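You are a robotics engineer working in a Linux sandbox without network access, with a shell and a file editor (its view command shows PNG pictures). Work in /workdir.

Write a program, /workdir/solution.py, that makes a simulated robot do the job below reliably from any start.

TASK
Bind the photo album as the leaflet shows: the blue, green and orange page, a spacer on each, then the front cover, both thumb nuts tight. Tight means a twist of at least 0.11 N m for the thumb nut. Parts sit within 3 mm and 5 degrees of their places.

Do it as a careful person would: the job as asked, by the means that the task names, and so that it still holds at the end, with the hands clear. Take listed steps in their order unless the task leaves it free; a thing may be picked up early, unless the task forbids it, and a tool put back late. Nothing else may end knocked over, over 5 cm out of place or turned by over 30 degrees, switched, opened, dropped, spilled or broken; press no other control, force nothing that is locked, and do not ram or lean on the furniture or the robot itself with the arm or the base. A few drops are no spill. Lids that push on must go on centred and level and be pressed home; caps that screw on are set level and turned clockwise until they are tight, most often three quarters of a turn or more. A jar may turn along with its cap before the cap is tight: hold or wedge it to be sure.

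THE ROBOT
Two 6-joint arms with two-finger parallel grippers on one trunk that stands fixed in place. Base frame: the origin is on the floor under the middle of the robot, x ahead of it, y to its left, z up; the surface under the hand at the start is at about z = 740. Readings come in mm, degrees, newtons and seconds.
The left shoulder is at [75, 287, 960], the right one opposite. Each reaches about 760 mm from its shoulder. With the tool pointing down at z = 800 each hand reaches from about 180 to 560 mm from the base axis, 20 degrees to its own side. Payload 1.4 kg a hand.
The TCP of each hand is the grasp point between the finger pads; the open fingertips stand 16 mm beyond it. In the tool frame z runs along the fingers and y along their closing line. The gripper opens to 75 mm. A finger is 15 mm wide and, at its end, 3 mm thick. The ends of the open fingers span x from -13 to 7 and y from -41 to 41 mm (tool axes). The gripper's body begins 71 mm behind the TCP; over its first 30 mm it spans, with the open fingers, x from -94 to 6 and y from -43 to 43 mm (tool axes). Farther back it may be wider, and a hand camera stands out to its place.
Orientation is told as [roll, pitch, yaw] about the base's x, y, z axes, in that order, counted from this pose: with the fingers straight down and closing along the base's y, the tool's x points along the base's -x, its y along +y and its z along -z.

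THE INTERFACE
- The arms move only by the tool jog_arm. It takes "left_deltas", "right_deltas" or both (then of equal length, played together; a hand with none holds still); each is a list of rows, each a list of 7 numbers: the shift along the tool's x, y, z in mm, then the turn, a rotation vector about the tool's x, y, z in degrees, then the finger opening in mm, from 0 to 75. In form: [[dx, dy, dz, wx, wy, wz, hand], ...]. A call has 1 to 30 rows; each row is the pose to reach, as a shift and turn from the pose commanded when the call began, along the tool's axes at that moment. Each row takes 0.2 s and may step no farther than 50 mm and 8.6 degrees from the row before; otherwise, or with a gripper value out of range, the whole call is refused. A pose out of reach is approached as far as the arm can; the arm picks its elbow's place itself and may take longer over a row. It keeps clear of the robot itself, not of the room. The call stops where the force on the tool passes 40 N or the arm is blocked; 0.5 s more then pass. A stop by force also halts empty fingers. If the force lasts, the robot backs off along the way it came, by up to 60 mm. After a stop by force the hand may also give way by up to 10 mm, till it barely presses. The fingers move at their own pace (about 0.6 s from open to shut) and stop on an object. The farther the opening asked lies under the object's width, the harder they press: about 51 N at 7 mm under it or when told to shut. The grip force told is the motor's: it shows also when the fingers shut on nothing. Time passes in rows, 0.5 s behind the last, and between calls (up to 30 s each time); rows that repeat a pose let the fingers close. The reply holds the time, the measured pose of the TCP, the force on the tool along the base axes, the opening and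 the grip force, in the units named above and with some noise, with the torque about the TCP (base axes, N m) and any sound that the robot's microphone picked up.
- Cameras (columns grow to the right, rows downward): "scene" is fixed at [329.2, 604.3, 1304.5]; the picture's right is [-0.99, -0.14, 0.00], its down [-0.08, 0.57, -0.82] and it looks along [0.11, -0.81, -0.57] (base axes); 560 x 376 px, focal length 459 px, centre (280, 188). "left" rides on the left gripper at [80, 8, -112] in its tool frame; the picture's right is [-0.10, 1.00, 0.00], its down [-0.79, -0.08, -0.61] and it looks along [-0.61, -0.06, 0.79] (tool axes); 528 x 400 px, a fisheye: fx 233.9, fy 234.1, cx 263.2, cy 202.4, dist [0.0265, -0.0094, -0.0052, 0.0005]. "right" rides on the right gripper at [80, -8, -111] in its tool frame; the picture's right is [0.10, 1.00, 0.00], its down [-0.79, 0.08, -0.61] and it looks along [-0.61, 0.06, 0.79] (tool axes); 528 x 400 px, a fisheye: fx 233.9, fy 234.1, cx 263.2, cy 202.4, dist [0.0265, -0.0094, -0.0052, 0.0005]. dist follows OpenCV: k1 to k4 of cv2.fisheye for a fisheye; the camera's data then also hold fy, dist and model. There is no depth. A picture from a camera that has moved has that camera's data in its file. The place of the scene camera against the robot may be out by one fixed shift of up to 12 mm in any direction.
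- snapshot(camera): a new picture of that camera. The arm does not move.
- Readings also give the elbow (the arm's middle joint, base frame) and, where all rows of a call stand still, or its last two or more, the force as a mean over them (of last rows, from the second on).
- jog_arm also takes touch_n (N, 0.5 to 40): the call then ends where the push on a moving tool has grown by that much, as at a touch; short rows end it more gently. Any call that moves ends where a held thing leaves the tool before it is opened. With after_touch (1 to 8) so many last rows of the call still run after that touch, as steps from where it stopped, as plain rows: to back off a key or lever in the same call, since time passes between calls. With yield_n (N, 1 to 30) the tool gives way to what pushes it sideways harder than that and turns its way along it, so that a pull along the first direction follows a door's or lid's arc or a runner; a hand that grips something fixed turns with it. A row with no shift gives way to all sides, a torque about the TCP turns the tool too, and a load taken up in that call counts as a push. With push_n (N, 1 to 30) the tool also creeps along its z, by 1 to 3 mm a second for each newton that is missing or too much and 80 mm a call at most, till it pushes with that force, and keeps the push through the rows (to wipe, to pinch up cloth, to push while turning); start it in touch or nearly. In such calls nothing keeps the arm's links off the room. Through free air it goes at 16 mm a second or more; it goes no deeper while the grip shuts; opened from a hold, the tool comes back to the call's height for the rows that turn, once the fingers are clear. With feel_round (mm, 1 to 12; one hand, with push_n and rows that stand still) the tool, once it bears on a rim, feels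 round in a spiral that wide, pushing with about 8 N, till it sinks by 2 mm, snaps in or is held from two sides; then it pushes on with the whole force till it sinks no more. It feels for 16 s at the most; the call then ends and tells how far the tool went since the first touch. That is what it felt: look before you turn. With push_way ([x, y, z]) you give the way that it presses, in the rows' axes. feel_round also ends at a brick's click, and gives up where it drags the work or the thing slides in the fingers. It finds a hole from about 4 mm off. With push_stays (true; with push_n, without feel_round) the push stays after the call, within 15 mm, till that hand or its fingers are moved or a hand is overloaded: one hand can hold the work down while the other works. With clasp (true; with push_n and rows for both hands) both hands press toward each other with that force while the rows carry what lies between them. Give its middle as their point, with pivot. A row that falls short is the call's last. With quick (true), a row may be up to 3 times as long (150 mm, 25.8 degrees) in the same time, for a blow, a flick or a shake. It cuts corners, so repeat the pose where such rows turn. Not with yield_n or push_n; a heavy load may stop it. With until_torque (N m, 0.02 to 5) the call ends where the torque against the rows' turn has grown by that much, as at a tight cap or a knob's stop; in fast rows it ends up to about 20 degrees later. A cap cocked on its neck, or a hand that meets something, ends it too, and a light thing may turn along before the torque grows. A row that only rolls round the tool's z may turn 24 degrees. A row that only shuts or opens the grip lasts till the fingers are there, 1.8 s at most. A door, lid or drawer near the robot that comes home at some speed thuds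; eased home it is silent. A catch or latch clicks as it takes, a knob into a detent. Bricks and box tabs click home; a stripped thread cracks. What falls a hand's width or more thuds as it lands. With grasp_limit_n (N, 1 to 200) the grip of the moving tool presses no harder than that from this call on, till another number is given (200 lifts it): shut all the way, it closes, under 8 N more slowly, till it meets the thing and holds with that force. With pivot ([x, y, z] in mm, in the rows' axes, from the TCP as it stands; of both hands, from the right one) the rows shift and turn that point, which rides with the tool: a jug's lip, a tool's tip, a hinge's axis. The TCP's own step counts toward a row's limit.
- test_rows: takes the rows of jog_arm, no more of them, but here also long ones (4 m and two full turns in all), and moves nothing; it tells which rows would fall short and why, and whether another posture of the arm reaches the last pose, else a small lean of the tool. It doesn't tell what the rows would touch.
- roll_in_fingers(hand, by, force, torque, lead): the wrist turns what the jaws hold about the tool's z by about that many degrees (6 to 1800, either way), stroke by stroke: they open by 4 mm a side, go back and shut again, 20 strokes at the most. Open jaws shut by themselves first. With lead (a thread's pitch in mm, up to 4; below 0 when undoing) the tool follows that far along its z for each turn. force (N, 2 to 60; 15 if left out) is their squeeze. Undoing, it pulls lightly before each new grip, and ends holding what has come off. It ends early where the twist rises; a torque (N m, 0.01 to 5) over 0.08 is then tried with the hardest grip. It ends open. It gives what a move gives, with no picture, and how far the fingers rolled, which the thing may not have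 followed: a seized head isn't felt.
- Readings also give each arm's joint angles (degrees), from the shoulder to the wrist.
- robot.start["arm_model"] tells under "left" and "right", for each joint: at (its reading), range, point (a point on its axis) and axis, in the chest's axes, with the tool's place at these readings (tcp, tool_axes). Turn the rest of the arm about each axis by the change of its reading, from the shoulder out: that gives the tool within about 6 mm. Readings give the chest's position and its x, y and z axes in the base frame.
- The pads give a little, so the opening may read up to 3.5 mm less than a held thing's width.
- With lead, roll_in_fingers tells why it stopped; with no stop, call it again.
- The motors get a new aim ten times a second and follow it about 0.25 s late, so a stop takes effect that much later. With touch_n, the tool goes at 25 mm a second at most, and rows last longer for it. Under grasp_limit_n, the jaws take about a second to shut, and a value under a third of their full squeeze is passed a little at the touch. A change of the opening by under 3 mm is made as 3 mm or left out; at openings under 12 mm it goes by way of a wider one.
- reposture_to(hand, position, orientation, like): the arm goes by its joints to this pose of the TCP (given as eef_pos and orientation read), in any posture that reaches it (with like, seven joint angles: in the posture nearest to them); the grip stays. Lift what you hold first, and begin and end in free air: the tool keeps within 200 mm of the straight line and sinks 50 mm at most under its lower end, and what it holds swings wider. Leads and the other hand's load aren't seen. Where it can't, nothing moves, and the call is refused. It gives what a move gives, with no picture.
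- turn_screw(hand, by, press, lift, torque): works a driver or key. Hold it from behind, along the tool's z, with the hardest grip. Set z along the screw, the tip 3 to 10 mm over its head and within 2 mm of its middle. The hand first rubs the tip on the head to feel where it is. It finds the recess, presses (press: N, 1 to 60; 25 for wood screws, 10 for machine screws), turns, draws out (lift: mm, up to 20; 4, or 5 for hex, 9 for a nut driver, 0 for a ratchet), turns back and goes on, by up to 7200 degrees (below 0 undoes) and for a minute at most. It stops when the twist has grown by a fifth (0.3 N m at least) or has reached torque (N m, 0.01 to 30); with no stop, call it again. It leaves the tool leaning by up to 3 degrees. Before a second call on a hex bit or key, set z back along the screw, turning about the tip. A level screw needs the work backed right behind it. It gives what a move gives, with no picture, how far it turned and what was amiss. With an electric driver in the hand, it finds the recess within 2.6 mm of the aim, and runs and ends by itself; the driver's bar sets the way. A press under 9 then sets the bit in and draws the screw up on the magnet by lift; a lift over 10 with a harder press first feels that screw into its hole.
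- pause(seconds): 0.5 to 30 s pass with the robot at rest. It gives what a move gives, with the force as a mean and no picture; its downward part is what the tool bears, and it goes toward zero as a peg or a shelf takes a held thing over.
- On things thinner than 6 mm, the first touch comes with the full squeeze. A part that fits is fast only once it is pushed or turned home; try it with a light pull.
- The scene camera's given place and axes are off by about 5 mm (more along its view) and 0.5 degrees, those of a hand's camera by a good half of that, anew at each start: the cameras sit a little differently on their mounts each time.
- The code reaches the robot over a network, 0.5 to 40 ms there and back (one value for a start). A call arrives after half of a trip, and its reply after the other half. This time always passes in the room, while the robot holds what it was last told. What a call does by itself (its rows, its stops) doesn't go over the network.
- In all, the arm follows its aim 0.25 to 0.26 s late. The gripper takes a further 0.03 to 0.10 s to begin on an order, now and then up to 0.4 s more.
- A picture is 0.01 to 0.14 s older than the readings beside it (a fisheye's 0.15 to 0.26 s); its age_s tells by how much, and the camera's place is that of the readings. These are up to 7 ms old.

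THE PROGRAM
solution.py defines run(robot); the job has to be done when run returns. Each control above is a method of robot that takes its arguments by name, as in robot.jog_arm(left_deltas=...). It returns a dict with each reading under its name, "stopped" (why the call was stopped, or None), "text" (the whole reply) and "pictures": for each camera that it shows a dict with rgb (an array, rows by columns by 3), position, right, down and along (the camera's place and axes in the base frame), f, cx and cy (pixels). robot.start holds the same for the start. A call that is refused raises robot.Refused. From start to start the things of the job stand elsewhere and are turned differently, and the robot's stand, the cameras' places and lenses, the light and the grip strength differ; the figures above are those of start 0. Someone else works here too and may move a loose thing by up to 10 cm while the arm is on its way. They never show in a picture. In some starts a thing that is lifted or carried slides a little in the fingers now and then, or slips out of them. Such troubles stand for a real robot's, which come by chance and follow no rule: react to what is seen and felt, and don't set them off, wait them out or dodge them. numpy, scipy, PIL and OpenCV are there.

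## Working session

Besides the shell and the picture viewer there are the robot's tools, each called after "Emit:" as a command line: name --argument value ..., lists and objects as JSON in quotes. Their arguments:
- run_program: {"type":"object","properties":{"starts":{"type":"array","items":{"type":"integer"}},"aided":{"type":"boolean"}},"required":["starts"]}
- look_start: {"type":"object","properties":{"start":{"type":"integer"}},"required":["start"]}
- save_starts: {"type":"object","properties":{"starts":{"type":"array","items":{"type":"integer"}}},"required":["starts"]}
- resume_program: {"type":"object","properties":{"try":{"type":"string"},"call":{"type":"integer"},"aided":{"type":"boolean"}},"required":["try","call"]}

Start 0 reads:
t: 0.0
left_eef_pos: [263.0, 80.0, 1016.2]
left_orientation: [0.1, -0.5, 0.1]
left_wrist_force: [0.8, -0.4, -1.1]
left_ft_torque: [0.0, 0.03, 0.02]
left_opening: 75.1
left_grip_force: 0.1
left_joint angles: [41.8, 13.2, 0.0, 81.4, 85.0, 90.4, 41.9]
left_elbow: [119.9, 245.8, 1217.0]
right_eef_pos: [325.6, -223.7, 962.7]
right_orientation: [0.5, -0.2, -0.1]
right_wrist_force: [-0.8, 0.9, 1.3]
right_ft_torque: [0.02, 0.01, 0.02]
right_opening: 75.1
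right_grip_force: 0.0
right_joint angles: [13.6, 10.0, 0.0, 97.6, 72.1, 89.6, 13.7]
right_elbow: [123.9, -285.1, 1219.9]
chest position: [-0.0, -0.0, 959.9]
chest axes: [[1.0, -0.0002, 0.0], [0.0002, 1.0, 0.0], [0.0, 0.0, 1.0]]
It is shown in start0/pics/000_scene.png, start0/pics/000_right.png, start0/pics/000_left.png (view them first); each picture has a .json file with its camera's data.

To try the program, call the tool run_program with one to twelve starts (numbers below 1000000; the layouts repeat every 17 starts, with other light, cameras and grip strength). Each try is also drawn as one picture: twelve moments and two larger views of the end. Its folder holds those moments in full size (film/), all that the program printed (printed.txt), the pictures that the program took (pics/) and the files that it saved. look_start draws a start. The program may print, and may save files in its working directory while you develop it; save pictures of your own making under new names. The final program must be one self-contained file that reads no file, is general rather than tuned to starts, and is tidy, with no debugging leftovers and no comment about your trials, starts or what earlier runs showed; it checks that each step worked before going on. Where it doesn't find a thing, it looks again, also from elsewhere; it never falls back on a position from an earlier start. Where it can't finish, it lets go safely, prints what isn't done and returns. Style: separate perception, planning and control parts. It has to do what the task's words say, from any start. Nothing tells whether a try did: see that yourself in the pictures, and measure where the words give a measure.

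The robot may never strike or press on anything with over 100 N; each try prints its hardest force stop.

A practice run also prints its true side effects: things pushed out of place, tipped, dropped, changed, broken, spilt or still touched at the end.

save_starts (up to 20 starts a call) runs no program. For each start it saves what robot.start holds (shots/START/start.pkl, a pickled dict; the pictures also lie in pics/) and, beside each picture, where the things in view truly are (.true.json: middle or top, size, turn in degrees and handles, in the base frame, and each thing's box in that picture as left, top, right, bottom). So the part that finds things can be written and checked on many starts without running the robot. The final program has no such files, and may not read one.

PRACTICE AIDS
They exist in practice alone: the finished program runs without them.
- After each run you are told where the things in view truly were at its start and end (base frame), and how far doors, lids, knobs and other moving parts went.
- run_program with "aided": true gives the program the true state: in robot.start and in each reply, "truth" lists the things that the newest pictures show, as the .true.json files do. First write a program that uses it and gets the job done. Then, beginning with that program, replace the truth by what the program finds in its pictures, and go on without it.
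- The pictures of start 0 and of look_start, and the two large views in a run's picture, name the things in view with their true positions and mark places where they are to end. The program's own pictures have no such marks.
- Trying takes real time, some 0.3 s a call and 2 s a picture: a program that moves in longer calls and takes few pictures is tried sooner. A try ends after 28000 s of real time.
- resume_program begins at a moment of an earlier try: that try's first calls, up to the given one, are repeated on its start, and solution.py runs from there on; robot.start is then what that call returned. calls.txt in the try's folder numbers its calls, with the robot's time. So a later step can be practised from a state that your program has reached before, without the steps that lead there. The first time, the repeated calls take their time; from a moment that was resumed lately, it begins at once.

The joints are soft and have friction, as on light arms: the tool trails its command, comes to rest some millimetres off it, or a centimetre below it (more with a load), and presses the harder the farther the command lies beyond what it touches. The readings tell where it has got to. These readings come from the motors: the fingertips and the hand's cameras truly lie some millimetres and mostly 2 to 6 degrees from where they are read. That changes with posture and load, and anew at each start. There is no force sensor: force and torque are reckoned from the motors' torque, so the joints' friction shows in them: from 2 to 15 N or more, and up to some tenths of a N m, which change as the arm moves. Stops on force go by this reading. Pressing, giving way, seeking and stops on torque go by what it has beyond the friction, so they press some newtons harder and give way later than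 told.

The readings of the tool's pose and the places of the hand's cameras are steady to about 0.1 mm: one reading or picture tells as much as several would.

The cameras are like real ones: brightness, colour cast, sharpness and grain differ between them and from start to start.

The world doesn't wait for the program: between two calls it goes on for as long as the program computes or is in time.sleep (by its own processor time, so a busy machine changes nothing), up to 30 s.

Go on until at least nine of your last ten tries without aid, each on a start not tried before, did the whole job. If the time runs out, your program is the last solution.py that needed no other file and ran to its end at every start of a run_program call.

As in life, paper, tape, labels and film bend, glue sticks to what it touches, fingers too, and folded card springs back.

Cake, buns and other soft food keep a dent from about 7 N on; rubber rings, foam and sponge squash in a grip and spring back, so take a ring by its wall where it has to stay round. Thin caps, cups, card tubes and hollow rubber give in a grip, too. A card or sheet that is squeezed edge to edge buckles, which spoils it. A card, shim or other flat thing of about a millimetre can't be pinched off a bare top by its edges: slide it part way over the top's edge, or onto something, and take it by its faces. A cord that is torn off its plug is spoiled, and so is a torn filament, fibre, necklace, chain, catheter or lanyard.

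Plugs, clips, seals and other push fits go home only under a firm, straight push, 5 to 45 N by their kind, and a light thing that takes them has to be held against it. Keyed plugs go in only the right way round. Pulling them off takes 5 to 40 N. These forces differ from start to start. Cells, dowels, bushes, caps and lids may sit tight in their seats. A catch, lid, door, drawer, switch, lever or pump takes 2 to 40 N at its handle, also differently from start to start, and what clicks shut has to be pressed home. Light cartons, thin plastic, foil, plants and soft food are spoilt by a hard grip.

```bash
cd /workdir; ls -laR . | head -50; cat start0/pics/*.json; nproc; free -g; python3 -V
```

```text
.:
total 16
drwxr-xr-x  4 agent agent 4096 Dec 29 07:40 .
drwxr-xr-x 22 root  root  4096 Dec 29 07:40 ..
drwxr-xr-x  2 agent agent 4096 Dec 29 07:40 pics
drwxr-xr-x  3 agent agent 4096 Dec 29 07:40 start0

./pics:
total 8
drwxr-xr-x 2 agent agent 4096 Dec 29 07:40 .
drwxr-xr-x 4 agent agent 4096 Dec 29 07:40 ..

./start0:
total 12
drwxr-xr-x 3 agent agent 4096 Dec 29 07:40 .
drwxr-xr-x 4 agent agent 4096 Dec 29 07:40 ..
drwxr-xr-x 2 agent agent 4096 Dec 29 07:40 pics

./start0/pics:
total 960
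drwxr-xr-x 2 agent agent   4096 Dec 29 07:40 .
drwxr-xr-x 3 agent agent   4096 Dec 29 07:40 ..
-rw-r--r-- 1 agent agent    271 Jan  1  1970 000_left.json
-rw-r--r-- 1 agent agent 304346 Jan  1  1970 000_left.png
-rw-r--r-- 1 agent agent    273 Jan  1  1970 000_right.json
-rw-r--r-- 1 agent agent 297849 Jan  1  1970 000_right.png
-rw-r--r-- 1 agent agent    196 Jan  1  1970 000_scene.json
-rw-r--r-- 1 agent agent 353232 Jan  1  1970 000_scene.png
{"position": [180.9, 87.6, 1127.1], "right": [0.0975, 0.9952, 0.0017], "down": [0.7823, -0.0778, 0.618], "along": [0.6152, -0.059, -0.7862], "f": 233.9, "cx": 263.2, "cy": 202.4, "fy": 234.1, "dist": [0.0265, -0.0094, -0.0052, 0.0005], "model": "fisheye", "age_s": 0.213}{"position": [244.9, -232.1, 1073.7], "right": [-0.0953, 0.9954, 0.0075], "down": [0.785, 0.0705, 0.6154], "along": [0.6121, 0.0645, -0.7881], "f": 233.9, "cx": 263.2, "cy": 202.4, "fy": 234.1, "dist": [0.0265, -0.0094, -0.0052, 0.0005], "model": "fisheye", "age_s": 0.194}{"position": [329.2, 604.3, 1304.5], "right": [-0.9903, -0.1389, 0.0], "down": [-0.0796, 0.568, -0.8192], "along": [0.1138, -0.8113, -0.5735], "f": 459.0, "cx": 280.0, "cy": 188.0, "age_s": 0.082}2
               total        used        free      shared  buff/cache   available
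Mem:               3           0           3           0           0           3
Swap:              0           0           0
Python 3.13.15
```

View /workdir/start0/pics/000_scene.png

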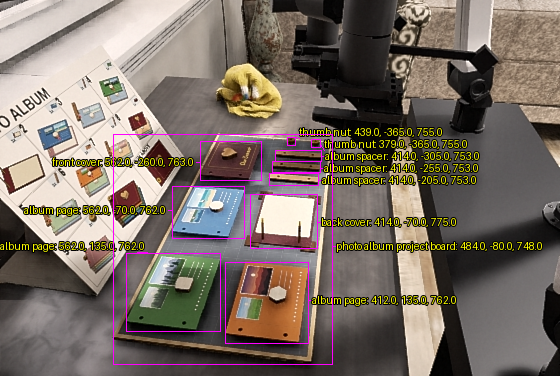

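View /workdir/start0/pics/000_right.png

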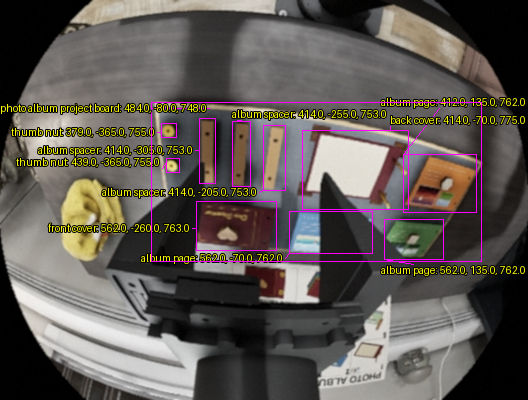

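View /workdir/start0/pics/000_left.png

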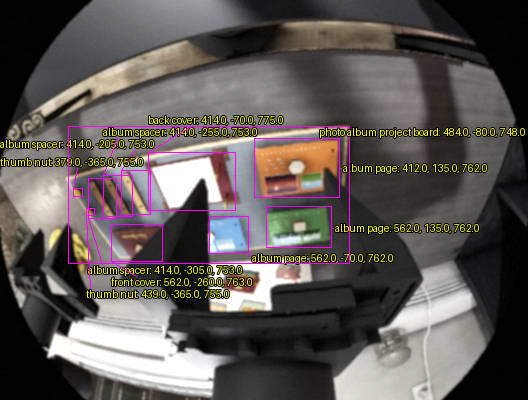

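Emit:
save_starts --starts '[0,1,2,3,4,5,6,7,8,9,10,11,12,13,14,15,16]'

```text
shots/0: start.pkl, pics/000_scene.true.json, pics/000_right.true.json, pics/000_left.true.json
shots/1: start.pkl, pics/000_scene.true.json, pics/000_right.true.json, pics/000_left.true.json
shots/2: start.pkl, pics/000_scene.true.json, pics/000_right.true.json, pics/000_left.true.json
shots/3: start.pkl, pics/000_scene.true.json, pics/000_right.true.json, pics/000_left.true.json
shots/4: start.pkl, pics/000_scene.true.json, pics/000_right.true.json, pics/000_left.true.json
shots/5: start.pkl, pics/000_scene.true.json, pics/000_right.true.json, pics/000_left.true.json
shots/6: start.pkl, pics/000_scene.true.json, pics/000_right.true.json, pics/000_left.true.json
shots/7: start.pkl, pics/000_scene.true.json, pics/000_right.true.json, pics/000_left.true.json
shots/8: start.pkl, pics/000_scene.true.json, pics/000_right.true.json, pics/000_left.true.json
shots/9: start.pkl, pics/000_scene.true.json, pics/000_right.true.json, pics/000_left.true.json
shots/10: start.pkl, pics/000_scene.true.json, pics/000_right.true.json, pics/000_left.true.json
shots/11: start.pkl, pics/000_scene.true.json, pics/000_right.true.json, pics/000_left.true.json
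shots/12: start.pkl, pics/000_scene.true.json, pics/000_right.true.json, pics/000_left.true.json
shots/13: start.pkl, pics/000_scene.true.json, pics/000_right.true.json, pics/000_left.true.json
shots/14: start.pkl, pics/000_scene.true.json, pics/000_right.true.json, pics/000_left.true.json
shots/15: start.pkl, pics/000_scene.true.json, pics/000_right.true.json, pics/000_left.true.json
shots/16: start.pkl, pics/000_scene.true.json, pics/000_right.true.json, pics/000_left.true.json
```

Emit:
look_start --start 1

```text
t: 0.0
left_eef_pos: [314.5, 110.2, 962.6]
left_orientation: [-0.5, -0.1, -0.2]
left_wrist_force: [-0.7, -0.9, -0.3]
left_ft_torque: [0.01, 0.0, 0.01]
left_opening: 75.1
left_grip_force: 0.1
left_joint angles: [32.3, 17.6, 0.0, 88.0, 74.0, 89.6, 32.1]
left_elbow: [144.8, 247.0, 1212.0]
right_eef_pos: [306.3, -134.8, 1015.7]
right_orientation: [0.6, -0.4, -0.1]
right_wrist_force: [0.1, 0.4, -0.5]
right_ft_torque: [0.0, -0.01, 0.01]
right_opening: 75.1
right_grip_force: 0.2
right_joint angles: [29.5, 13.7, 0.0, 81.0, 84.7, 89.7, 29.5]
right_elbow: [131.9, -259.0, 1217.0]
chest position: [0.0, -0.1, 959.9]
chest axes: [[1.0, -0.0002, 0.0], [0.0002, 1.0, 0.0], [0.0, 0.0, 1.0]]
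pictures: runs/002_start1/pics/000_scene.png, runs/002_start1/pics/000_right.png, runs/002_start1/pics/000_left.png
```

```bash
cd /workdir; cat shots/0/pics/000_scene.true.json; echo; python3 -c "
import pickle
d=pickle.load(open('shots/0/start.pkl','rb'))
for k,v in d.items():
    if k=='pictures':
        for c,p in v.items(): print(c,{a:(b if a!='rgb' else b.shape) for a,b in p.items()})
    else: print(k,v)
"; ls -R shots/0 runs; pip list 2>/dev/null
```

```text
{"time_s": 0.0, "things": [{"name": "album page", "centre": [562.0, -70.0, 762.0], "size": [146.0, 106.0, 12.0], "yaw": -90.0, "tilt": 0, "foot_top_z": [756.0, 768.0], "box": [172, 186, 244, 238]}, {"name": "album spacer", "centre": [414.0, -205.0, 753.0], "size": [18.0, 106.0, 9.0], "yaw": -90.0, "tilt": 0, "foot_top_z": [749.0, 758.0], "box": [269, 173, 318, 185]}, {"name": "album page", "centre": [562.0, 135.0, 762.0], "size": [146.0, 106.0, 12.0], "yaw": -90.0, "tilt": 0, "foot_top_z": [756.0, 768.0], "box": [126, 253, 220, 331]}, {"name": "album spacer", "centre": [414.0, -255.0, 753.0], "size": [18.0, 106.0, 9.0], "yaw": -90.0, "tilt": 0, "foot_top_z": [749.0, 758.0], "box": [272, 161, 320, 172]}, {"name": "album page", "centre": [412.0, 135.0, 762.0], "size": [146.0, 106.0, 12.0], "yaw": -90.0, "tilt": 0, "foot_top_z": [756.0, 768.0], "box": [225, 262, 308, 343]}, {"name": "album spacer", "centre": [414.0, -305.0, 753.0], "size": [18.0, 106.0, 9.0], "yaw": -90.0, "tilt": 0, "foot_top_z": [749.0, 758.0], "box": [275, 150, 321, 161]}, {"name": "front cover", "centre": [562.0, -260.0, 763.0], "size": [150.0, 110.0, 15.0], "yaw": -90.0, "tilt": 0, "foot_top_z": [756.0, 771.0], "box": [200, 141, 261, 180]}, {"name": "thumb nut", "centre": [379.0, -365.0, 755.0], "size": [20.0, 20.0, 12.0], "yaw": -90.0,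 "tilt": 0, "foot_top_z": [749.0, 761.0], "box": [311, 139, 320, 147]}, {"name": "thumb nut", "centre": [439.0, -365.0, 755.0], "size": [20.0, 20.0, 12.0], "yaw": -90.0, "tilt": 0, "foot_top_z": [749.0, 761.0], "box": [287, 137, 295, 145]}, {"name": "back cover", "centre": [414.0, -70.0, 775.0], "size": [150.0, 110.0, 52.0], "yaw": -90.0, "tilt": 0, "foot_top_z": [749.0, 801.0], "box": [250, 194, 317, 248]}, {"name": "photo album project board", "centre": [484.0, -80.0, 748.0], "size": [620.0, 290.0, 16.0], "yaw": -90.0, "tilt": 0, "foot_top_z": [740.0, 756.0], "box": [113, 134, 332, 364]}]}
stopped None
text t: 0.0
left_eef_pos: [263.0, 80.0, 1016.2]
left_orientation: [0.1, -0.5, 0.1]
left_wrist_force: [0.8, -0.4, -1.1]
left_ft_torque: [0.0, 0.03, 0.02]
left_opening: 75.1
left_grip_force: 0.1
left_joint angles: [41.8, 13.2, 0.0, 81.4, 85.0, 90.4, 41.9]
left_elbow: [119.9, 245.8, 1217.0]
right_eef_pos: [325.6, -223.7, 962.7]
right_orientation: [0.5, -0.2, -0.1]
right_wrist_force: [-0.8, 0.9, 1.3]
right_ft_torque: [0.02, 0.01, 0.02]
right_opening: 75.1
right_grip_force: 0.0
right_joint angles: [13.6, 10.0, 0.0, 97.6, 72.1, 89.6, 13.7]
right_elbow: [123.9, -285.1, 1219.9]
chest position: [-0.0, -0.0, 959.9]
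chest axes: [[1.0, -0.0002, 0.0], [0.0002, 1.0, 0.0], [0.0, 0.0, 1.0]]
t 0.0
left_eef_pos [263.0, 80.0, 1016.2]
left_orientation [0.1, -0.5, 0.1]
left_wrist_force [0.8, -0.4, -1.1]
left_ft_torque [0.0, 0.03, 0.02]
left_opening 75.1
left_grip_force 0.1
left_joint angles [41.8, 13.2, 0.0, 81.4, 85.0, 90.4, 41.9]
left_elbow [119.9, 245.8, 1217.0]
right_eef_pos [325.6, -223.7, 962.7]
right_orientation [0.5, -0.2, -0.1]
right_wrist_force [-0.8, 0.9, 1.3]
right_ft_torque [0.02, 0.01, 0.02]
right_opening 75.1
right_grip_force 0.0
right_joint angles [13.6, 10.0, 0.0, 97.6, 72.1, 89.6, 13.7]
right_elbow [123.9, -285.1, 1219.9]
chest position [-0.0, -0.0, 959.9]
chest axes [[1.0, -0.0002, 0.0], [0.0002, 1.0, 0.0], [0.0, 0.0, 1.0]]
scene {'position': array([ 329.2,  604.3, 1304.5]), 'right': array([-0.9903, -0.1389,  0.    ]), 'down': array([-0.0796,  0.568 , -0.8192]), 'along': array([ 0.1138, -0.8113, -0.5735]), 'f': 459.0, 'cx': 280.0, 'cy': 188.0, 'age_s': 0.082, 'rgb': (376, 560, 3)}
right {'position': array([ 244.9, -232.1, 1073.7]), 'right': array([-0.0953,  0.9954,  0.0075]), 'down': array([0.785 , 0.0705, 0.6154]), 'along': array([ 0.6121,  0.0645, -0.7881]), 'f': 233.9, 'cx': 263.2, 'cy': 202.4, 'fy': 234.1, 'dist': array([ 0.0265, -0.0094, -0.0052,  0.0005]), 'model': 'fisheye', 'age_s': 0.194, 'rgb': (400, 528, 3)}
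left {'position': array([ 180.9,   87.6, 1127.1]), 'right': array([0.0975, 0.9952, 0.0017]), 'down': array([ 0.7823, -0.0778,  0.618 ]), 'along': array([ 0.6152, -0.059 , -0.7862]), 'f': 233.9, 'cx': 263.2, 'cy': 202.4, 'fy': 234.1, 'dist': array([ 0.0265, -0.0094, -0.0052,  0.0005]), 'model': 'fisheye', 'age_s': 0.213, 'rgb': (400, 528, 3)}
arm_model {'left': {'at': [41.83, 13.25, 0.0, 81.41, 85.03, 90.37, 41.9], 'range': [[-148.0, 173.0], [-88.0, 118.0], [0.0, 0.0], [2.0, 175.0], [-88.0, 88.0], [2.0, 178.0], [-118.0, 118.0]], 'point': [[60.0, 300.0, -40.9], [74.9, 286.6, 0.0], [74.9, 286.6, 0.0], [120.0, 246.3, 257.0], [305.6, 80.2, 296.9], [335.3, 53.6, 223.1], [306.2, 80.0, 187.6]], 'axis': [[0.0, 0.0, -1.0], [0.6669, 0.7452, 0.0], [0.0, 0.0, 0.0], [0.6669, 0.7452, 0.0], [0.6669, 0.7452, 0.0], [0.7452, -0.6669, 0.0054], [-0.0084, -0.0012, 1.0]], 'slides': [False, False, False, False, False, False, False], 'tcp': [263.3, 80.1, 56.2], 'tool_axes': [[-1.0, -0.0013, -0.0084], [-0.0013, 1.0, 0.0012], [0.0084, 0.0012, -1.0]]}, 'right': {'at': [13.63, 9.98, 0.0, 97.61, 72.07, 89.61, 13.69], 'range': [[-148.0, 173.0], [-88.0, 118.0], [0.0, 0.0], [2.0, 175.0], [-88.0, 88.0], [2.0, 178.0], [-118.0, 118.0]], 'point': [[60.0, -300.0, -40.9], [79.4, -295.3, 0.0], [79.4, -295.3, 0.0], [123.9, -284.5, 260.0], [368.5, -225.2, 243.2], [407.3, -215.8, 169.4], [369.1, -224.8, 133.9]], 'axis': [[0.0, 0.0, 1.0], [-0.2356, 0.9719, 0.0], [0.0, 0.0, 0.0], [-0.2356, 0.9719, 0.0], [-0.2356, 0.9719, 0.0], [-0.9718, -0.2356, -0.006], [0.0043, 0.008, -1.0]], 'slides': [False, False, False, False, False, False, False], 'tcp': [325.6, -223.7, 2.7], 'tool_axes': [[-1.0, 0.0011, -0.0042], [0.001, 1.0, 0.008], [0.0043, 0.008, -1.0]]}}
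runs:
002_start1

runs/002_start1:
pics

runs/002_start1/pics:
000_left.json
000_left.png
000_right.json
000_right.png
000_scene.json
000_scene.png

shots/0:
pics
start.pkl

shots/0/pics:
000_left.json
000_left.png
000_left.true.json
000_right.json
000_right.png
000_right.true.json
000_scene.json
000_scene.png
000_scene.true.json
```

View /workdir/runs/002_start1/pics/000_scene.png

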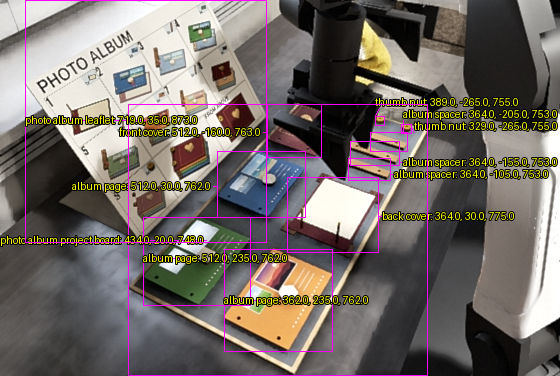

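```bash
cd /workdir; cat > show_truth.py <<'E'
import json,pickle,glob
for s in range(17):
    things={}
    for c in ['scene','left','right']:
        for t in json.load(open(f'shots/{s}/pics/000_{c}.true.json'))['things']:
            things[(t['name'],tuple(t['centre']))]=t
    d=pickle.load(open(f'shots/{s}/start.pkl','rb'))
    print(s,'cam',d['pictures']['scene']['position'],d['pictures']['scene']['f'],d['pictures']['scene']['rgb'].shape,'L',d['left_eef_pos'],'R',d['right_eef_pos'],d['chest position'], d['pictures']['left']['f'])
    print('   ',[(k[0][-6:],[int(x) for x in k[1]],t['yaw']) for k,t in sorted(things.items())])
E
python3 show_truth.py
python3 -c "
import cv2,numpy as np
ims=[cv2.resize(cv2.imread(f'shots/{s}/pics/000_scene.png'),(490,329)) for s in range(16)]
cv2.imwrite('m.png',np.vstack([np.hstack(ims[i*4:i*4+4]) for i in range(4)]))
import scipy;print(cv2.__version__,np.__version__,scipy.__version__)"
```

```text
0 cam [ 329.2  604.3 1304.5] 459.0 (376, 560, 3) L [263.0, 80.0, 1016.2] R [325.6, -223.7, 962.7] [-0.0, -0.0, 959.9] 233.9
    [('m page', [412, 135, 762], -90.0), ('m page', [562, -70, 762], -90.0), ('m page', [562, 135, 762], -90.0), ('spacer', [414, -305, 753], -90.0), ('spacer', [414, -255, 753], -90.0), ('spacer', [414, -205, 753], -90.0), (' cover', [414, -70, 775], -90.0), (' cover', [562, -260, 763], -90.0), (' board', [484, -80, 748], -90.0), ('mb nut', [379, -365, 755], -90.0), ('mb nut', [439, -365, 755], -90.0)]
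1 cam [ 147.6  623.1 1389.2] 496.0 (376, 560, 3) L [314.5, 110.2, 962.6] R [306.3, -134.8, 1015.7] [0.0, -0.1, 959.9] 233.9
    [('m page', [362, 235, 762], -90.0), ('m page', [512, 30, 762], -90.0), ('m page', [512, 235, 762], -90.0), ('spacer', [364, -205, 753], -90.0), ('spacer', [364, -155, 753], -90.0), ('spacer', [364, -105, 753], -90.0), (' cover', [364, 30, 775], -90.0), (' cover', [512, -160, 763], -90.0), ('eaflet', [719, 35, 873], -91.0), (' board', [434, 20, 748], -90.0), ('mb nut', [329, -265, 755], -90.0), ('mb nut', [389, -265, 755], -90.0)]
2 cam [  28.4 -722.3 1253. ] 479.9 (376, 560, 3) L [320.5, 92.7, 963.2] R [350.1, -182.8, 962.2] [-0.0, -0.1, 959.9] 233.9
4.12.0 2.3.5 1.16.1Traceback (most recent call last):
  File "/workdir/show_truth.py", line 9, in <module>
    print('   ',[(k[0][-6:],[int(x) for x in k[1]],t['yaw']) for k,t in sorted(things.items())])
                                                   ~^^^^^^^
KeyError: 'yaw'
```

View /workdir/m.png

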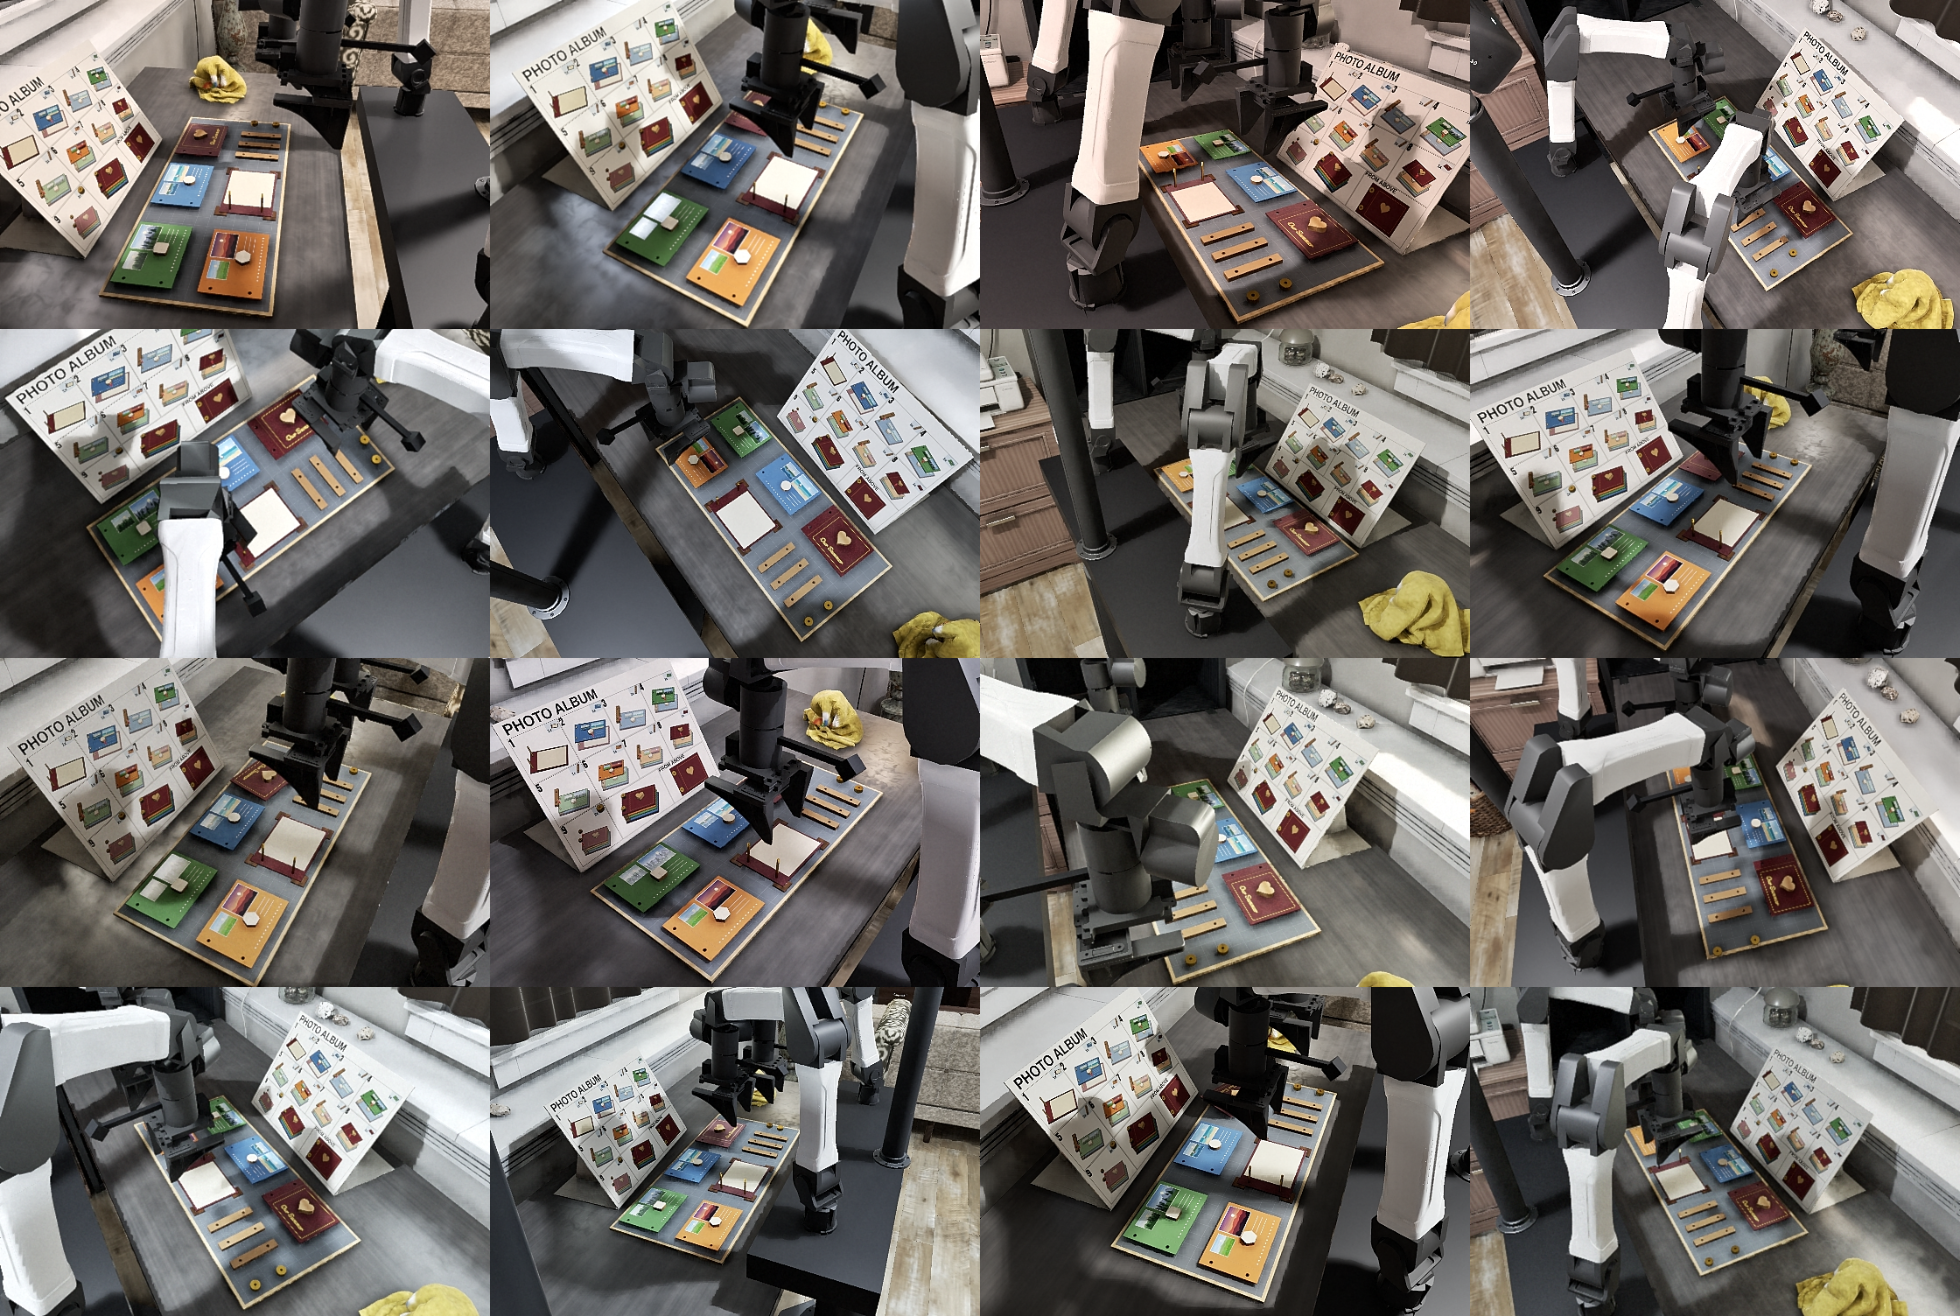

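```bash
cd /workdir; sed -i "s/t\['yaw'\]/t.get('yaw')/" show_truth.py; python3 show_truth.py; python3 -c "
import json
for s in (2,3):
  for t in json.load(open(f'shots/{s}/pics/000_scene.true.json'))['things']: print(t)
"
python3 -c "
import cv2,numpy as np
a=cv2.imread('shots/9/pics/000_scene.png')
cv2.imwrite('m.png',cv2.resize(a,None,fx=3.3,fy=3.3,interpolation=cv2.INTER_CUBIC))"
```

```text
0 cam [ 329.2  604.3 1304.5] 459.0 (376, 560, 3) L [263.0, 80.0, 1016.2] R [325.6, -223.7, 962.7] [-0.0, -0.0, 959.9] 233.9
    [('m page', [412, 135, 762], -90.0), ('m page', [562, -70, 762], -90.0), ('m page', [562, 135, 762], -90.0), ('spacer', [414, -305, 753], -90.0), ('spacer', [414, -255, 753], -90.0), ('spacer', [414, -205, 753], -90.0), (' cover', [414, -70, 775], -90.0), (' cover', [562, -260, 763], -90.0), (' board', [484, -80, 748], -90.0), ('mb nut', [379, -365, 755], -90.0), ('mb nut', [439, -365, 755], -90.0)]
1 cam [ 147.6  623.1 1389.2] 496.0 (376, 560, 3) L [314.5, 110.2, 962.6] R [306.3, -134.8, 1015.7] [0.0, -0.1, 959.9] 233.9
    [('m page', [362, 235, 762], -90.0), ('m page', [512, 30, 762], -90.0), ('m page', [512, 235, 762], -90.0), ('spacer', [364, -205, 753], -90.0), ('spacer', [364, -155, 753], -90.0), ('spacer', [364, -105, 753], -90.0), (' cover', [364, 30, 775], -90.0), (' cover', [512, -160, 763], -90.0), ('eaflet', [719, 35, 873], -91.0), (' board', [434, 20, 748], -90.0), ('mb nut', [329, -265, 755], -90.0), ('mb nut', [389, -265, 755], -90.0)]
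2 cam [  28.4 -722.3 1253. ] 479.9 (376, 560, 3) L [320.5, 92.7, 963.2] R [350.1, -182.8, 962.2] [-0.0, -0.1, 959.9] 233.9
    [('m page', [312, 185, 762], -90.0), ('m page', [462, -20, 762], -90.0), ('m page', [462, 185, 762], -90.0), ('spacer', [314, -255, 753], -90.0), ('spacer', [314, -205, 753], -90.0), ('spacer', [314, -155, 753], -90.0), (' cover', [314, -20, 775], -90.0), (' cover', [462, -210, 763], -90.0), ('eaflet', [669, -125, 873], -90.0), (' board', [384, -30, 748], -90.0), ('mb nut', [279, -315, 755], -90.0), ('mb nut', [339, -315, 755], -90.0), ('-shirt', [494, -549, 773], None)]
3 cam [   7.  -508.  1824.1] 516.5 (376, 560, 3) L [343.9, 194.9, 962.6] R [319.7, -95.0, 962.5] [-0.2, -0.0, 960.1] 233.9
    [('m page', [412, 285, 762], -90.0), ('m page', [562, 80, 762], -90.0), ('m page', [562, 285, 762], -90.0), ('spacer', [414, -155, 753], -90.0), ('spacer', [414, -105, 753], -90.0), ('spacer', [414, -55, 753], -90.0), (' cover', [414, 80, 775], -90.0), (' cover', [562, -110, 763], -90.0), (' board', [484, 70, 748], -90.0), ('mb nut', [379, -215, 755], -90.0), ('mb nut', [454, -198, 755], 169.0)]
4 cam [ 230.7  114.8 1692.6] 516.5 (376, 560, 3) L [321.1, 90.6, 963.3] R [364.6, -206.2, 962.4] [-0.1, -0.1, 960.0] 233.9
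    [('m page', [362, 185, 762], -90.0), ('m page', [512, -20, 762], -90.0), ('m page', [512, 185, 762], -90.0), ('spacer', [364, -255, 753], -90.0), ('spacer', [364, -205, 753], -90.0), ('spacer', [364, -155, 753], -90.0), (' cover', [364, -20, 775], -90.0), (' cover', [512, -210, 763], -90.0), ('eaflet', [708, 21, 873], -88.0), (' board', [434, -30, 748], -90.0), ('mb nut', [329, -315, 755], -90.0), ('mb nut', [380, -324, 755], 73.0), ('-shirt', [544, -549, 773], None)]
5 cam [ 192.8 -321.7 1714.3] 457.3 (376, 560, 3) L [317.0, 101.8, 963.3] R [233.5, -497.6, 961.9] [0.0, 0.1, 959.9] 233.9
    [('m page', [412, 135, 762], -90.0), ('m page', [562, -70, 762], -90.0), ('m page', [562, 135, 762], -90.0), ('spacer', [414, -305, 753], -90.0), ('spacer', [414, -255, 753], -90.0), ('spacer', [414, -205, 753], -90.0), (' cover', [414, -70, 775], -90.0), (' cover', [562, -260, 763], -90.0), (' board', [484, -80, 748], -90.0), ('mb nut', [379, -365, 755], -90.0), ('mb nut', [439, -365, 755], -90.0), ('-shirt', [594, -599, 773], None)]
6 cam [-179.  -776.  1545.9] 516.5 (376, 560, 3) L [312.2, 243.9, 962.0] R [271.2, -40.5, 991.8] [-0.2, -0.2, 959.8] 233.9
    [('m page', [312, 285, 762], -90.0), ('m page', [462, 80, 762], -90.0), ('m page', [462, 285, 762], -90.0), ('spacer', [314, -155, 753], -90.0), ('spacer', [314, -105, 753], -90.0), ('spacer', [314, -55, 753], -90.0), (' cover', [314, 80, 775], -90.0), (' cover', [462, -110, 763], -90.0), ('eaflet', [643, -12, 873], -89.0), (' board', [384, 70, 748], -90.0), ('mb nut', [279, -215, 755], -90.0), ('mb nut', [332, -207, 755], -136.0)]
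7 cam [  80.4  703.  1351. ] 478.4 (376, 560, 3) L [305.7, 249.2, 1019.8] R [294.8, -411.4, 962.1] [-0.1, 0.0, 959.9] 233.9
    [('m page', [412, 335, 762], -90.0), ('m page', [562, 130, 762], -90.0), ('m page', [562, 335, 762], -90.0), ('spacer', [414, -105, 753], -90.0), ('spacer', [414, -55, 753], -90.0), ('spacer', [414, -5, 753], -90.0), (' cover', [414, 130, 775], -90.0), (' cover', [562, -60, 763], -90.0), (' board', [484, 120, 748], -90.0), ('mb nut', [379, -165, 755], -90.0), ('mb nut', [439, -165, 755], -90.0), ('-shirt', [594, -399, 773], None)]
8 cam [ 173.1  665.4 1413.2] 500.2 (376, 560, 3) L [287.7, 173.0, 1019.2] R [322.5, -89.4, 962.6] [0.0, 0.1, 960.1] 233.9
    [('m page', [362, 285, 762], -90.0), ('m page', [512, 80, 762], -90.0), ('m page', [512, 285, 762], -90.0), ('spacer', [364, -155, 753], -90.0), ('spacer', [364, -105, 753], -90.0), ('spacer', [364, -55, 753], -90.0), (' cover', [364, 80, 775], -90.0), (' cover', [505, -96, 763], 78.0), (' board', [434, 70, 748], -90.0), ('mb nut', [329, -215, 755], -90.0), ('mb nut', [389, -215, 755], -90.0)]
9 cam [  85.4  649.2 1368.7] 516.5 (376, 560, 3) L [334.1, 215.1, 962.2] R [279.7, -433.8, 959.4] [0.0, -0.0, 960.0] 233.9
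    [('m page', [412, 285, 762], -90.0), ('m page', [562, 80, 762], -90.0), ('m page', [562, 285, 762], -90.0), ('spacer', [414, -155, 753], -90.0), ('spacer', [414, -105, 753], -90.0), ('spacer', [414, -55, 753], -90.0), (' cover', [414, 80, 775], -90.0), (' cover', [562, -110, 763], -90.0), (' board', [484, 70, 748], -90.0), ('mb nut', [387, -205, 755], 149.0), ('mb nut', [439, -215, 755], -90.0), ('-shirt', [594, -449, 773], None)]
10 cam [ 260.4 -827.7 1381.2] 493.2 (376, 560, 3) L [321.2, 96.8, 962.5] R [233.3, -494.6, 992.2] [-0.1, 0.0, 959.8] 233.9
    [('m page', [412, 135, 762], -90.0), ('m page', [562, -70, 762], -90.0), ('m page', [562, 135, 762], -90.0), ('spacer', [414, -305, 753], -90.0), ('spacer', [414, -255, 753], -90.0), ('spacer', [414, -205, 753], -90.0), (' cover', [414, -70, 775], -90.0), (' cover', [562, -260, 763], -90.0), (' board', [484, -80, 748], -90.0), ('mb nut', [379, -365, 755], -90.0), ('mb nut', [439, -365, 755], -90.0), ('-shirt', [594, -599, 773], None)]
11 cam [ 267.5 -522.6 1542. ] 393.5 (376, 560, 3) L [312.6, 117.0, 963.0] R [306.6, -127.4, 962.5] [0.1, -0.0, 960.1] 233.9
    [('m page', [362, 185, 762], -90.0), ('m page', [512, -20, 762], -90.0), ('m page', [512, 185, 762], -90.0), ('spacer', [364, -255, 753], -90.0), ('spacer', [364, -205, 753], -90.0), ('spacer', [364, -155, 753], -90.0), (' cover', [364, -20, 775], -90.0), (' cover', [512, -210, 763], -90.0), (' board', [434, -30, 748], -90.0), ('mb nut', [314, -332, 755], -165.0), ('mb nut', [403, -328, 755], -172.0)]
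12 cam [ 183.7 -600.8 1423.9] 429.1 (376, 560, 3) L [310.5, 118.8, 963.3] R [306.1, -126.8, 962.7] [-0.0, 0.1, 960.1] 233.9
    [('m page', [412, 185, 762], -90.0), ('m page', [562, -20, 762], -90.0), ('m page', [562, 185, 762], -90.0), ('spacer', [414, -255, 753], -90.0), ('spacer', [414, -205, 753], -90.0), ('spacer', [414, -155, 753], -90.0), (' cover', [414, -20, 775], -90.0), (' cover', [562, -210, 763], -90.0), (' board', [484, -30, 748], -90.0), ('mb nut', [379, -315, 755], -90.0), ('mb nut', [439, -315, 755], -90.0)]
13 cam [ -50.4 1004.1 1465.6] 516.5 (376, 560, 3) L [292.2, 158.2, 989.5] R [270.6, -43.6, 962.0] [0.0, -0.1, 959.9] 233.9
    [('m page', [312, 285, 762], -90.0), ('m page', [462, 80, 762], -90.0), ('m page', [462, 285, 762], -90.0), ('spacer', [314, -155, 753], -90.0), ('spacer', [314, -105, 753], -90.0), ('spacer', [314, -55, 753], -90.0), (' cover', [314, 80, 775], -90.0), (' cover', [462, -110, 763], -90.0), ('eaflet', [663, 108, 873], -86.0), (' board', [384, 70, 748], -90.0), ('mb nut', [302, -211, 755], 33.0), ('mb nut', [339, -215, 755], -90.0)]
14 cam [ 174.8  674.3 1423.2] 499.4 (376, 560, 3) L [308.1, 128.0, 962.9] R [304.7, -137.9, 963.1] [0.0, -0.0, 960.1] 233.9
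    [('m page', [312, 235, 762], -90.0), ('m page', [462, 30, 762], -90.0), ('m page', [462, 235, 762], -90.0), ('spacer', [314, -205, 753], -90.0), ('spacer', [314, -155, 753], -90.0), ('spacer', [314, -105, 753], -90.0), (' cover', [314, 30, 775], -90.0), (' cover', [473, -173, 763], 65.0), ('eaflet', [671, 47, 873], -90.0), (' board', [384, 20, 748], -90.0), ('mb nut', [279, -265, 755], -90.0), ('mb nut', [339, -265, 755], -90.0), ('-shirt', [494, -499, 773], None)]
15 cam [  54.9 -819.8 1586.9] 516.5 (376, 560, 3) L [319.9, 231.4, 962.4] R [265.8, -65.4, 994.1] [0.0, 0.0, 960.0] 233.9
    [('m page', [362, 285, 762], -90.0), ('m page', [512, 80, 762], -90.0), ('m page', [512, 285, 762], -90.0), ('spacer', [364, -155, 753], -90.0), ('spacer', [364, -105, 753], -90.0), ('spacer', [364, -55, 753], -90.0), (' cover', [364, 80, 775], -90.0), (' cover', [512, -110, 763], -90.0), (' board', [434, 70, 748], -90.0), ('mb nut', [319, -220, 755], -90.0), ('mb nut', [389, -215, 755], -90.0)]
16 cam [  -17.6 -1050.8  1196.6] 516.5 (376, 560, 3) L [289.7, 165.1, 1003.4] R [320.7, -92.2, 962.4] [0.2, -0.1, 959.8] 233.9
    [('m page', [312, 235, 762], -90.0), ('m page', [462, 30, 762], -90.0), ('m page', [462, 235, 762], -90.0), ('spacer', [314, -205, 753], -90.0), ('spacer', [314, -155, 753], -90.0), ('spacer', [314, -105, 753], -90.0), (' cover', [314, 30, 775], -90.0), (' cover', [462, -160, 763], -90.0), ('eaflet', [655, 68, 873], -89.0), (' board', [384, 20, 748], -90.0), ('mb nut', [296, -275, 755], -67.0), ('mb nut', [339, -265, 755], -90.0)]
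{'name': 'album page', 'centre': [462.0, -20.0, 762.0], 'size': [146.0, 106.0, 12.0], 'yaw': -90.0, 'tilt': 0, 'foot_top_z': [756.0, 768.0], 'box': [280, 184, 363, 232]}
{'name': 'album spacer', 'centre': [314.0, -155.0, 753.0], 'size': [18.0, 106.0, 9.0], 'yaw': -90.0, 'tilt': 0, 'foot_top_z': [749.0, 758.0], 'box': [252, 254, 314, 282]}
{'name': 'album page', 'centre': [462.0, 185.0, 762.0], 'size': [146.0, 106.0, 12.0], 'yaw': -90.0, 'tilt': 0, 'foot_top_z': [756.0, 768.0], 'box': [243, 148, 311, 184]}
{'name': 'album spacer', 'centre': [314.0, -205.0, 753.0], 'size': [18.0, 106.0, 9.0], 'yaw': -90.0, 'tilt': 0, 'foot_top_z': [749.0, 758.0], 'box': [264, 271, 329, 301]}
{'name': 'album page', 'centre': [312.0, 185.0, 762.0], 'size': [146.0, 106.0, 12.0], 'yaw': -90.0, 'tilt': 0, 'foot_top_z': [756.0, 768.0], 'box': [183, 160, 250, 199]}
{'name': 'album spacer', 'centre': [314.0, -255.0, 753.0], 'size': [18.0, 106.0, 9.0], 'yaw': -90.0, 'tilt': 0, 'foot_top_z': [749.0, 758.0], 'box': [278, 289, 346, 323]}
{'name': 'front cover', 'centre': [462.0, -210.0, 763.0], 'size': [150.0, 110.0, 15.0], 'yaw': -90.0, 'tilt': 0, 'foot_top_z': [756.0, 771.0], 'box': [326, 228, 433, 298]}
{'name': 'thumb nut', 'centre': [279.0, -315.0, 755.0], 'size': [20.0, 20.0, 12.0], 'yaw': -90.0, 'tilt': 0, 'foot_top_z': [749.0, 761.0], 'box': [305, 332, 319, 347]}
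{'name': 'thumb nut', 'centre': [339.0, -315.0, 755.0], 'size': [20.0, 20.0, 12.0], 'yaw': -90.0, 'tilt': 0, 'foot_top_z': [749.0, 761.0], 'box': [342, 318, 356, 333]}
{'name': 'back cover', 'centre': [314.0, -20.0, 775.0], 'size': [150.0, 110.0, 52.0], 'yaw': -90.0, 'tilt': 0, 'foot_top_z': [749.0, 801.0], 'box': [211, 185, 296, 257]}
{'name': 'photo album project board', 'centre': [384.0, -30.0, 748.0], 'size': [620.0, 290.0, 16.0], 'yaw': -90.0, 'tilt': 0, 'foot_top_z': [740.0, 756.0], 'box': [181, 148, 462, 371]}
{'name': 'photo album leaflet', 'centre': [669.0, -125.0, 873.0], 'size': [420.0, 193.0, 265.0], 'yaw': -90.0, 'tilt': 0, 'foot_top_z': [740.0, 1005.0], 'box': [339, 55, 560, 293]}
{'name': 'yellow rainbow t-shirt', 'centre': [494.0, -549.0, 773.0], 'corners': [[589.0, -568.0, 758.0], [420.0, -450.0, 745.0], [394.0, -500.0, 741.0], [522.0, -661.0, 746.0]], 'top_z': 855.0, 'own_corners': [[428.0, -552.0, 741.0], [484.0, -554.0, 741.0], [522.0, -647.0, 741.0], [436.0, -471.0, 746.0]], 'lies_open': 0.2, 'neck': [577.0, -555.0, 742.0], 'box': [477, 332, 560, 376]}
{'name': 'album page', 'centre': [562.0, 80.0, 762.0], 'size': [146.0, 106.0, 12.0], 'yaw': -90.0, 'tilt': 0, 'foot_top_z': [756.0, 768.0], 'box': [334, 168, 368, 214]}
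{'name': 'album spacer', 'centre': [414.0, -55.0, 753.0], 'size': [18.0, 106.0, 9.0], 'yaw': -90.0, 'tilt': 0, 'foot_top_z': [749.0, 758.0], 'box': [298, 238, 338, 266]}
{'name': 'album page', 'centre': [562.0, 285.0, 762.0], 'size': [146.0, 106.0, 12.0], 'yaw': -90.0, 'tilt': 0, 'foot_top_z': [756.0, 768.0], 'box': [266, 113, 304, 161]}
{'name': 'album spacer', 'centre': [414.0, -105.0, 753.0], 'size': [18.0, 106.0, 9.0], 'yaw': -90.0, 'tilt': 0, 'foot_top_z': [749.0, 758.0], 'box': [310, 253, 351, 283]}
{'name': 'album page', 'centre': [412.0, 285.0, 762.0], 'size': [146.0, 106.0, 12.0], 'yaw': -90.0, 'tilt': 0, 'foot_top_z': [756.0, 768.0], 'box': [214, 139, 275, 186]}
{'name': 'album spacer', 'centre': [414.0, -155.0, 753.0], 'size': [18.0, 106.0, 9.0], 'yaw': -90.0, 'tilt': 0, 'foot_top_z': [749.0, 758.0], 'box': [322, 269, 364, 299]}
{'name': 'front cover', 'centre': [562.0, -110.0, 763.0], 'size': [150.0, 110.0, 15.0], 'yaw': -90.0, 'tilt': 0, 'foot_top_z': [756.0, 771.0], 'box': [346, 206, 419, 273]}
{'name': 'thumb nut', 'centre': [379.0, -215.0, 755.0], 'size': [20.0, 20.0, 12.0], 'yaw': -90.0, 'tilt': 0, 'foot_top_z': [749.0, 761.0], 'box': [343, 307, 352, 317]}
{'name': 'thumb nut', 'centre': [454.0, -198.0, 755.0], 'size': [20.0, 20.0, 12.0], 'yaw': 169.0, 'tilt': 0, 'foot_top_z': [749.0, 761.0], 'box': [364, 284, 374, 294]}
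{'name': 'back cover', 'centre': [414.0, 80.0, 775.0], 'size': [150.0, 110.0, 52.0], 'yaw': -90.0, 'tilt': 0, 'foot_top_z': [749.0, 801.0], 'box': [252, 189, 304, 235]}
{'name': 'photo album project board', 'centre': [484.0, 70.0, 748.0], 'size': [620.0, 290.0, 16.0], 'yaw': -90.0, 'tilt': 0, 'foot_top_z': [740.0, 756.0], 'box': [204, 110, 438, 333]}
```

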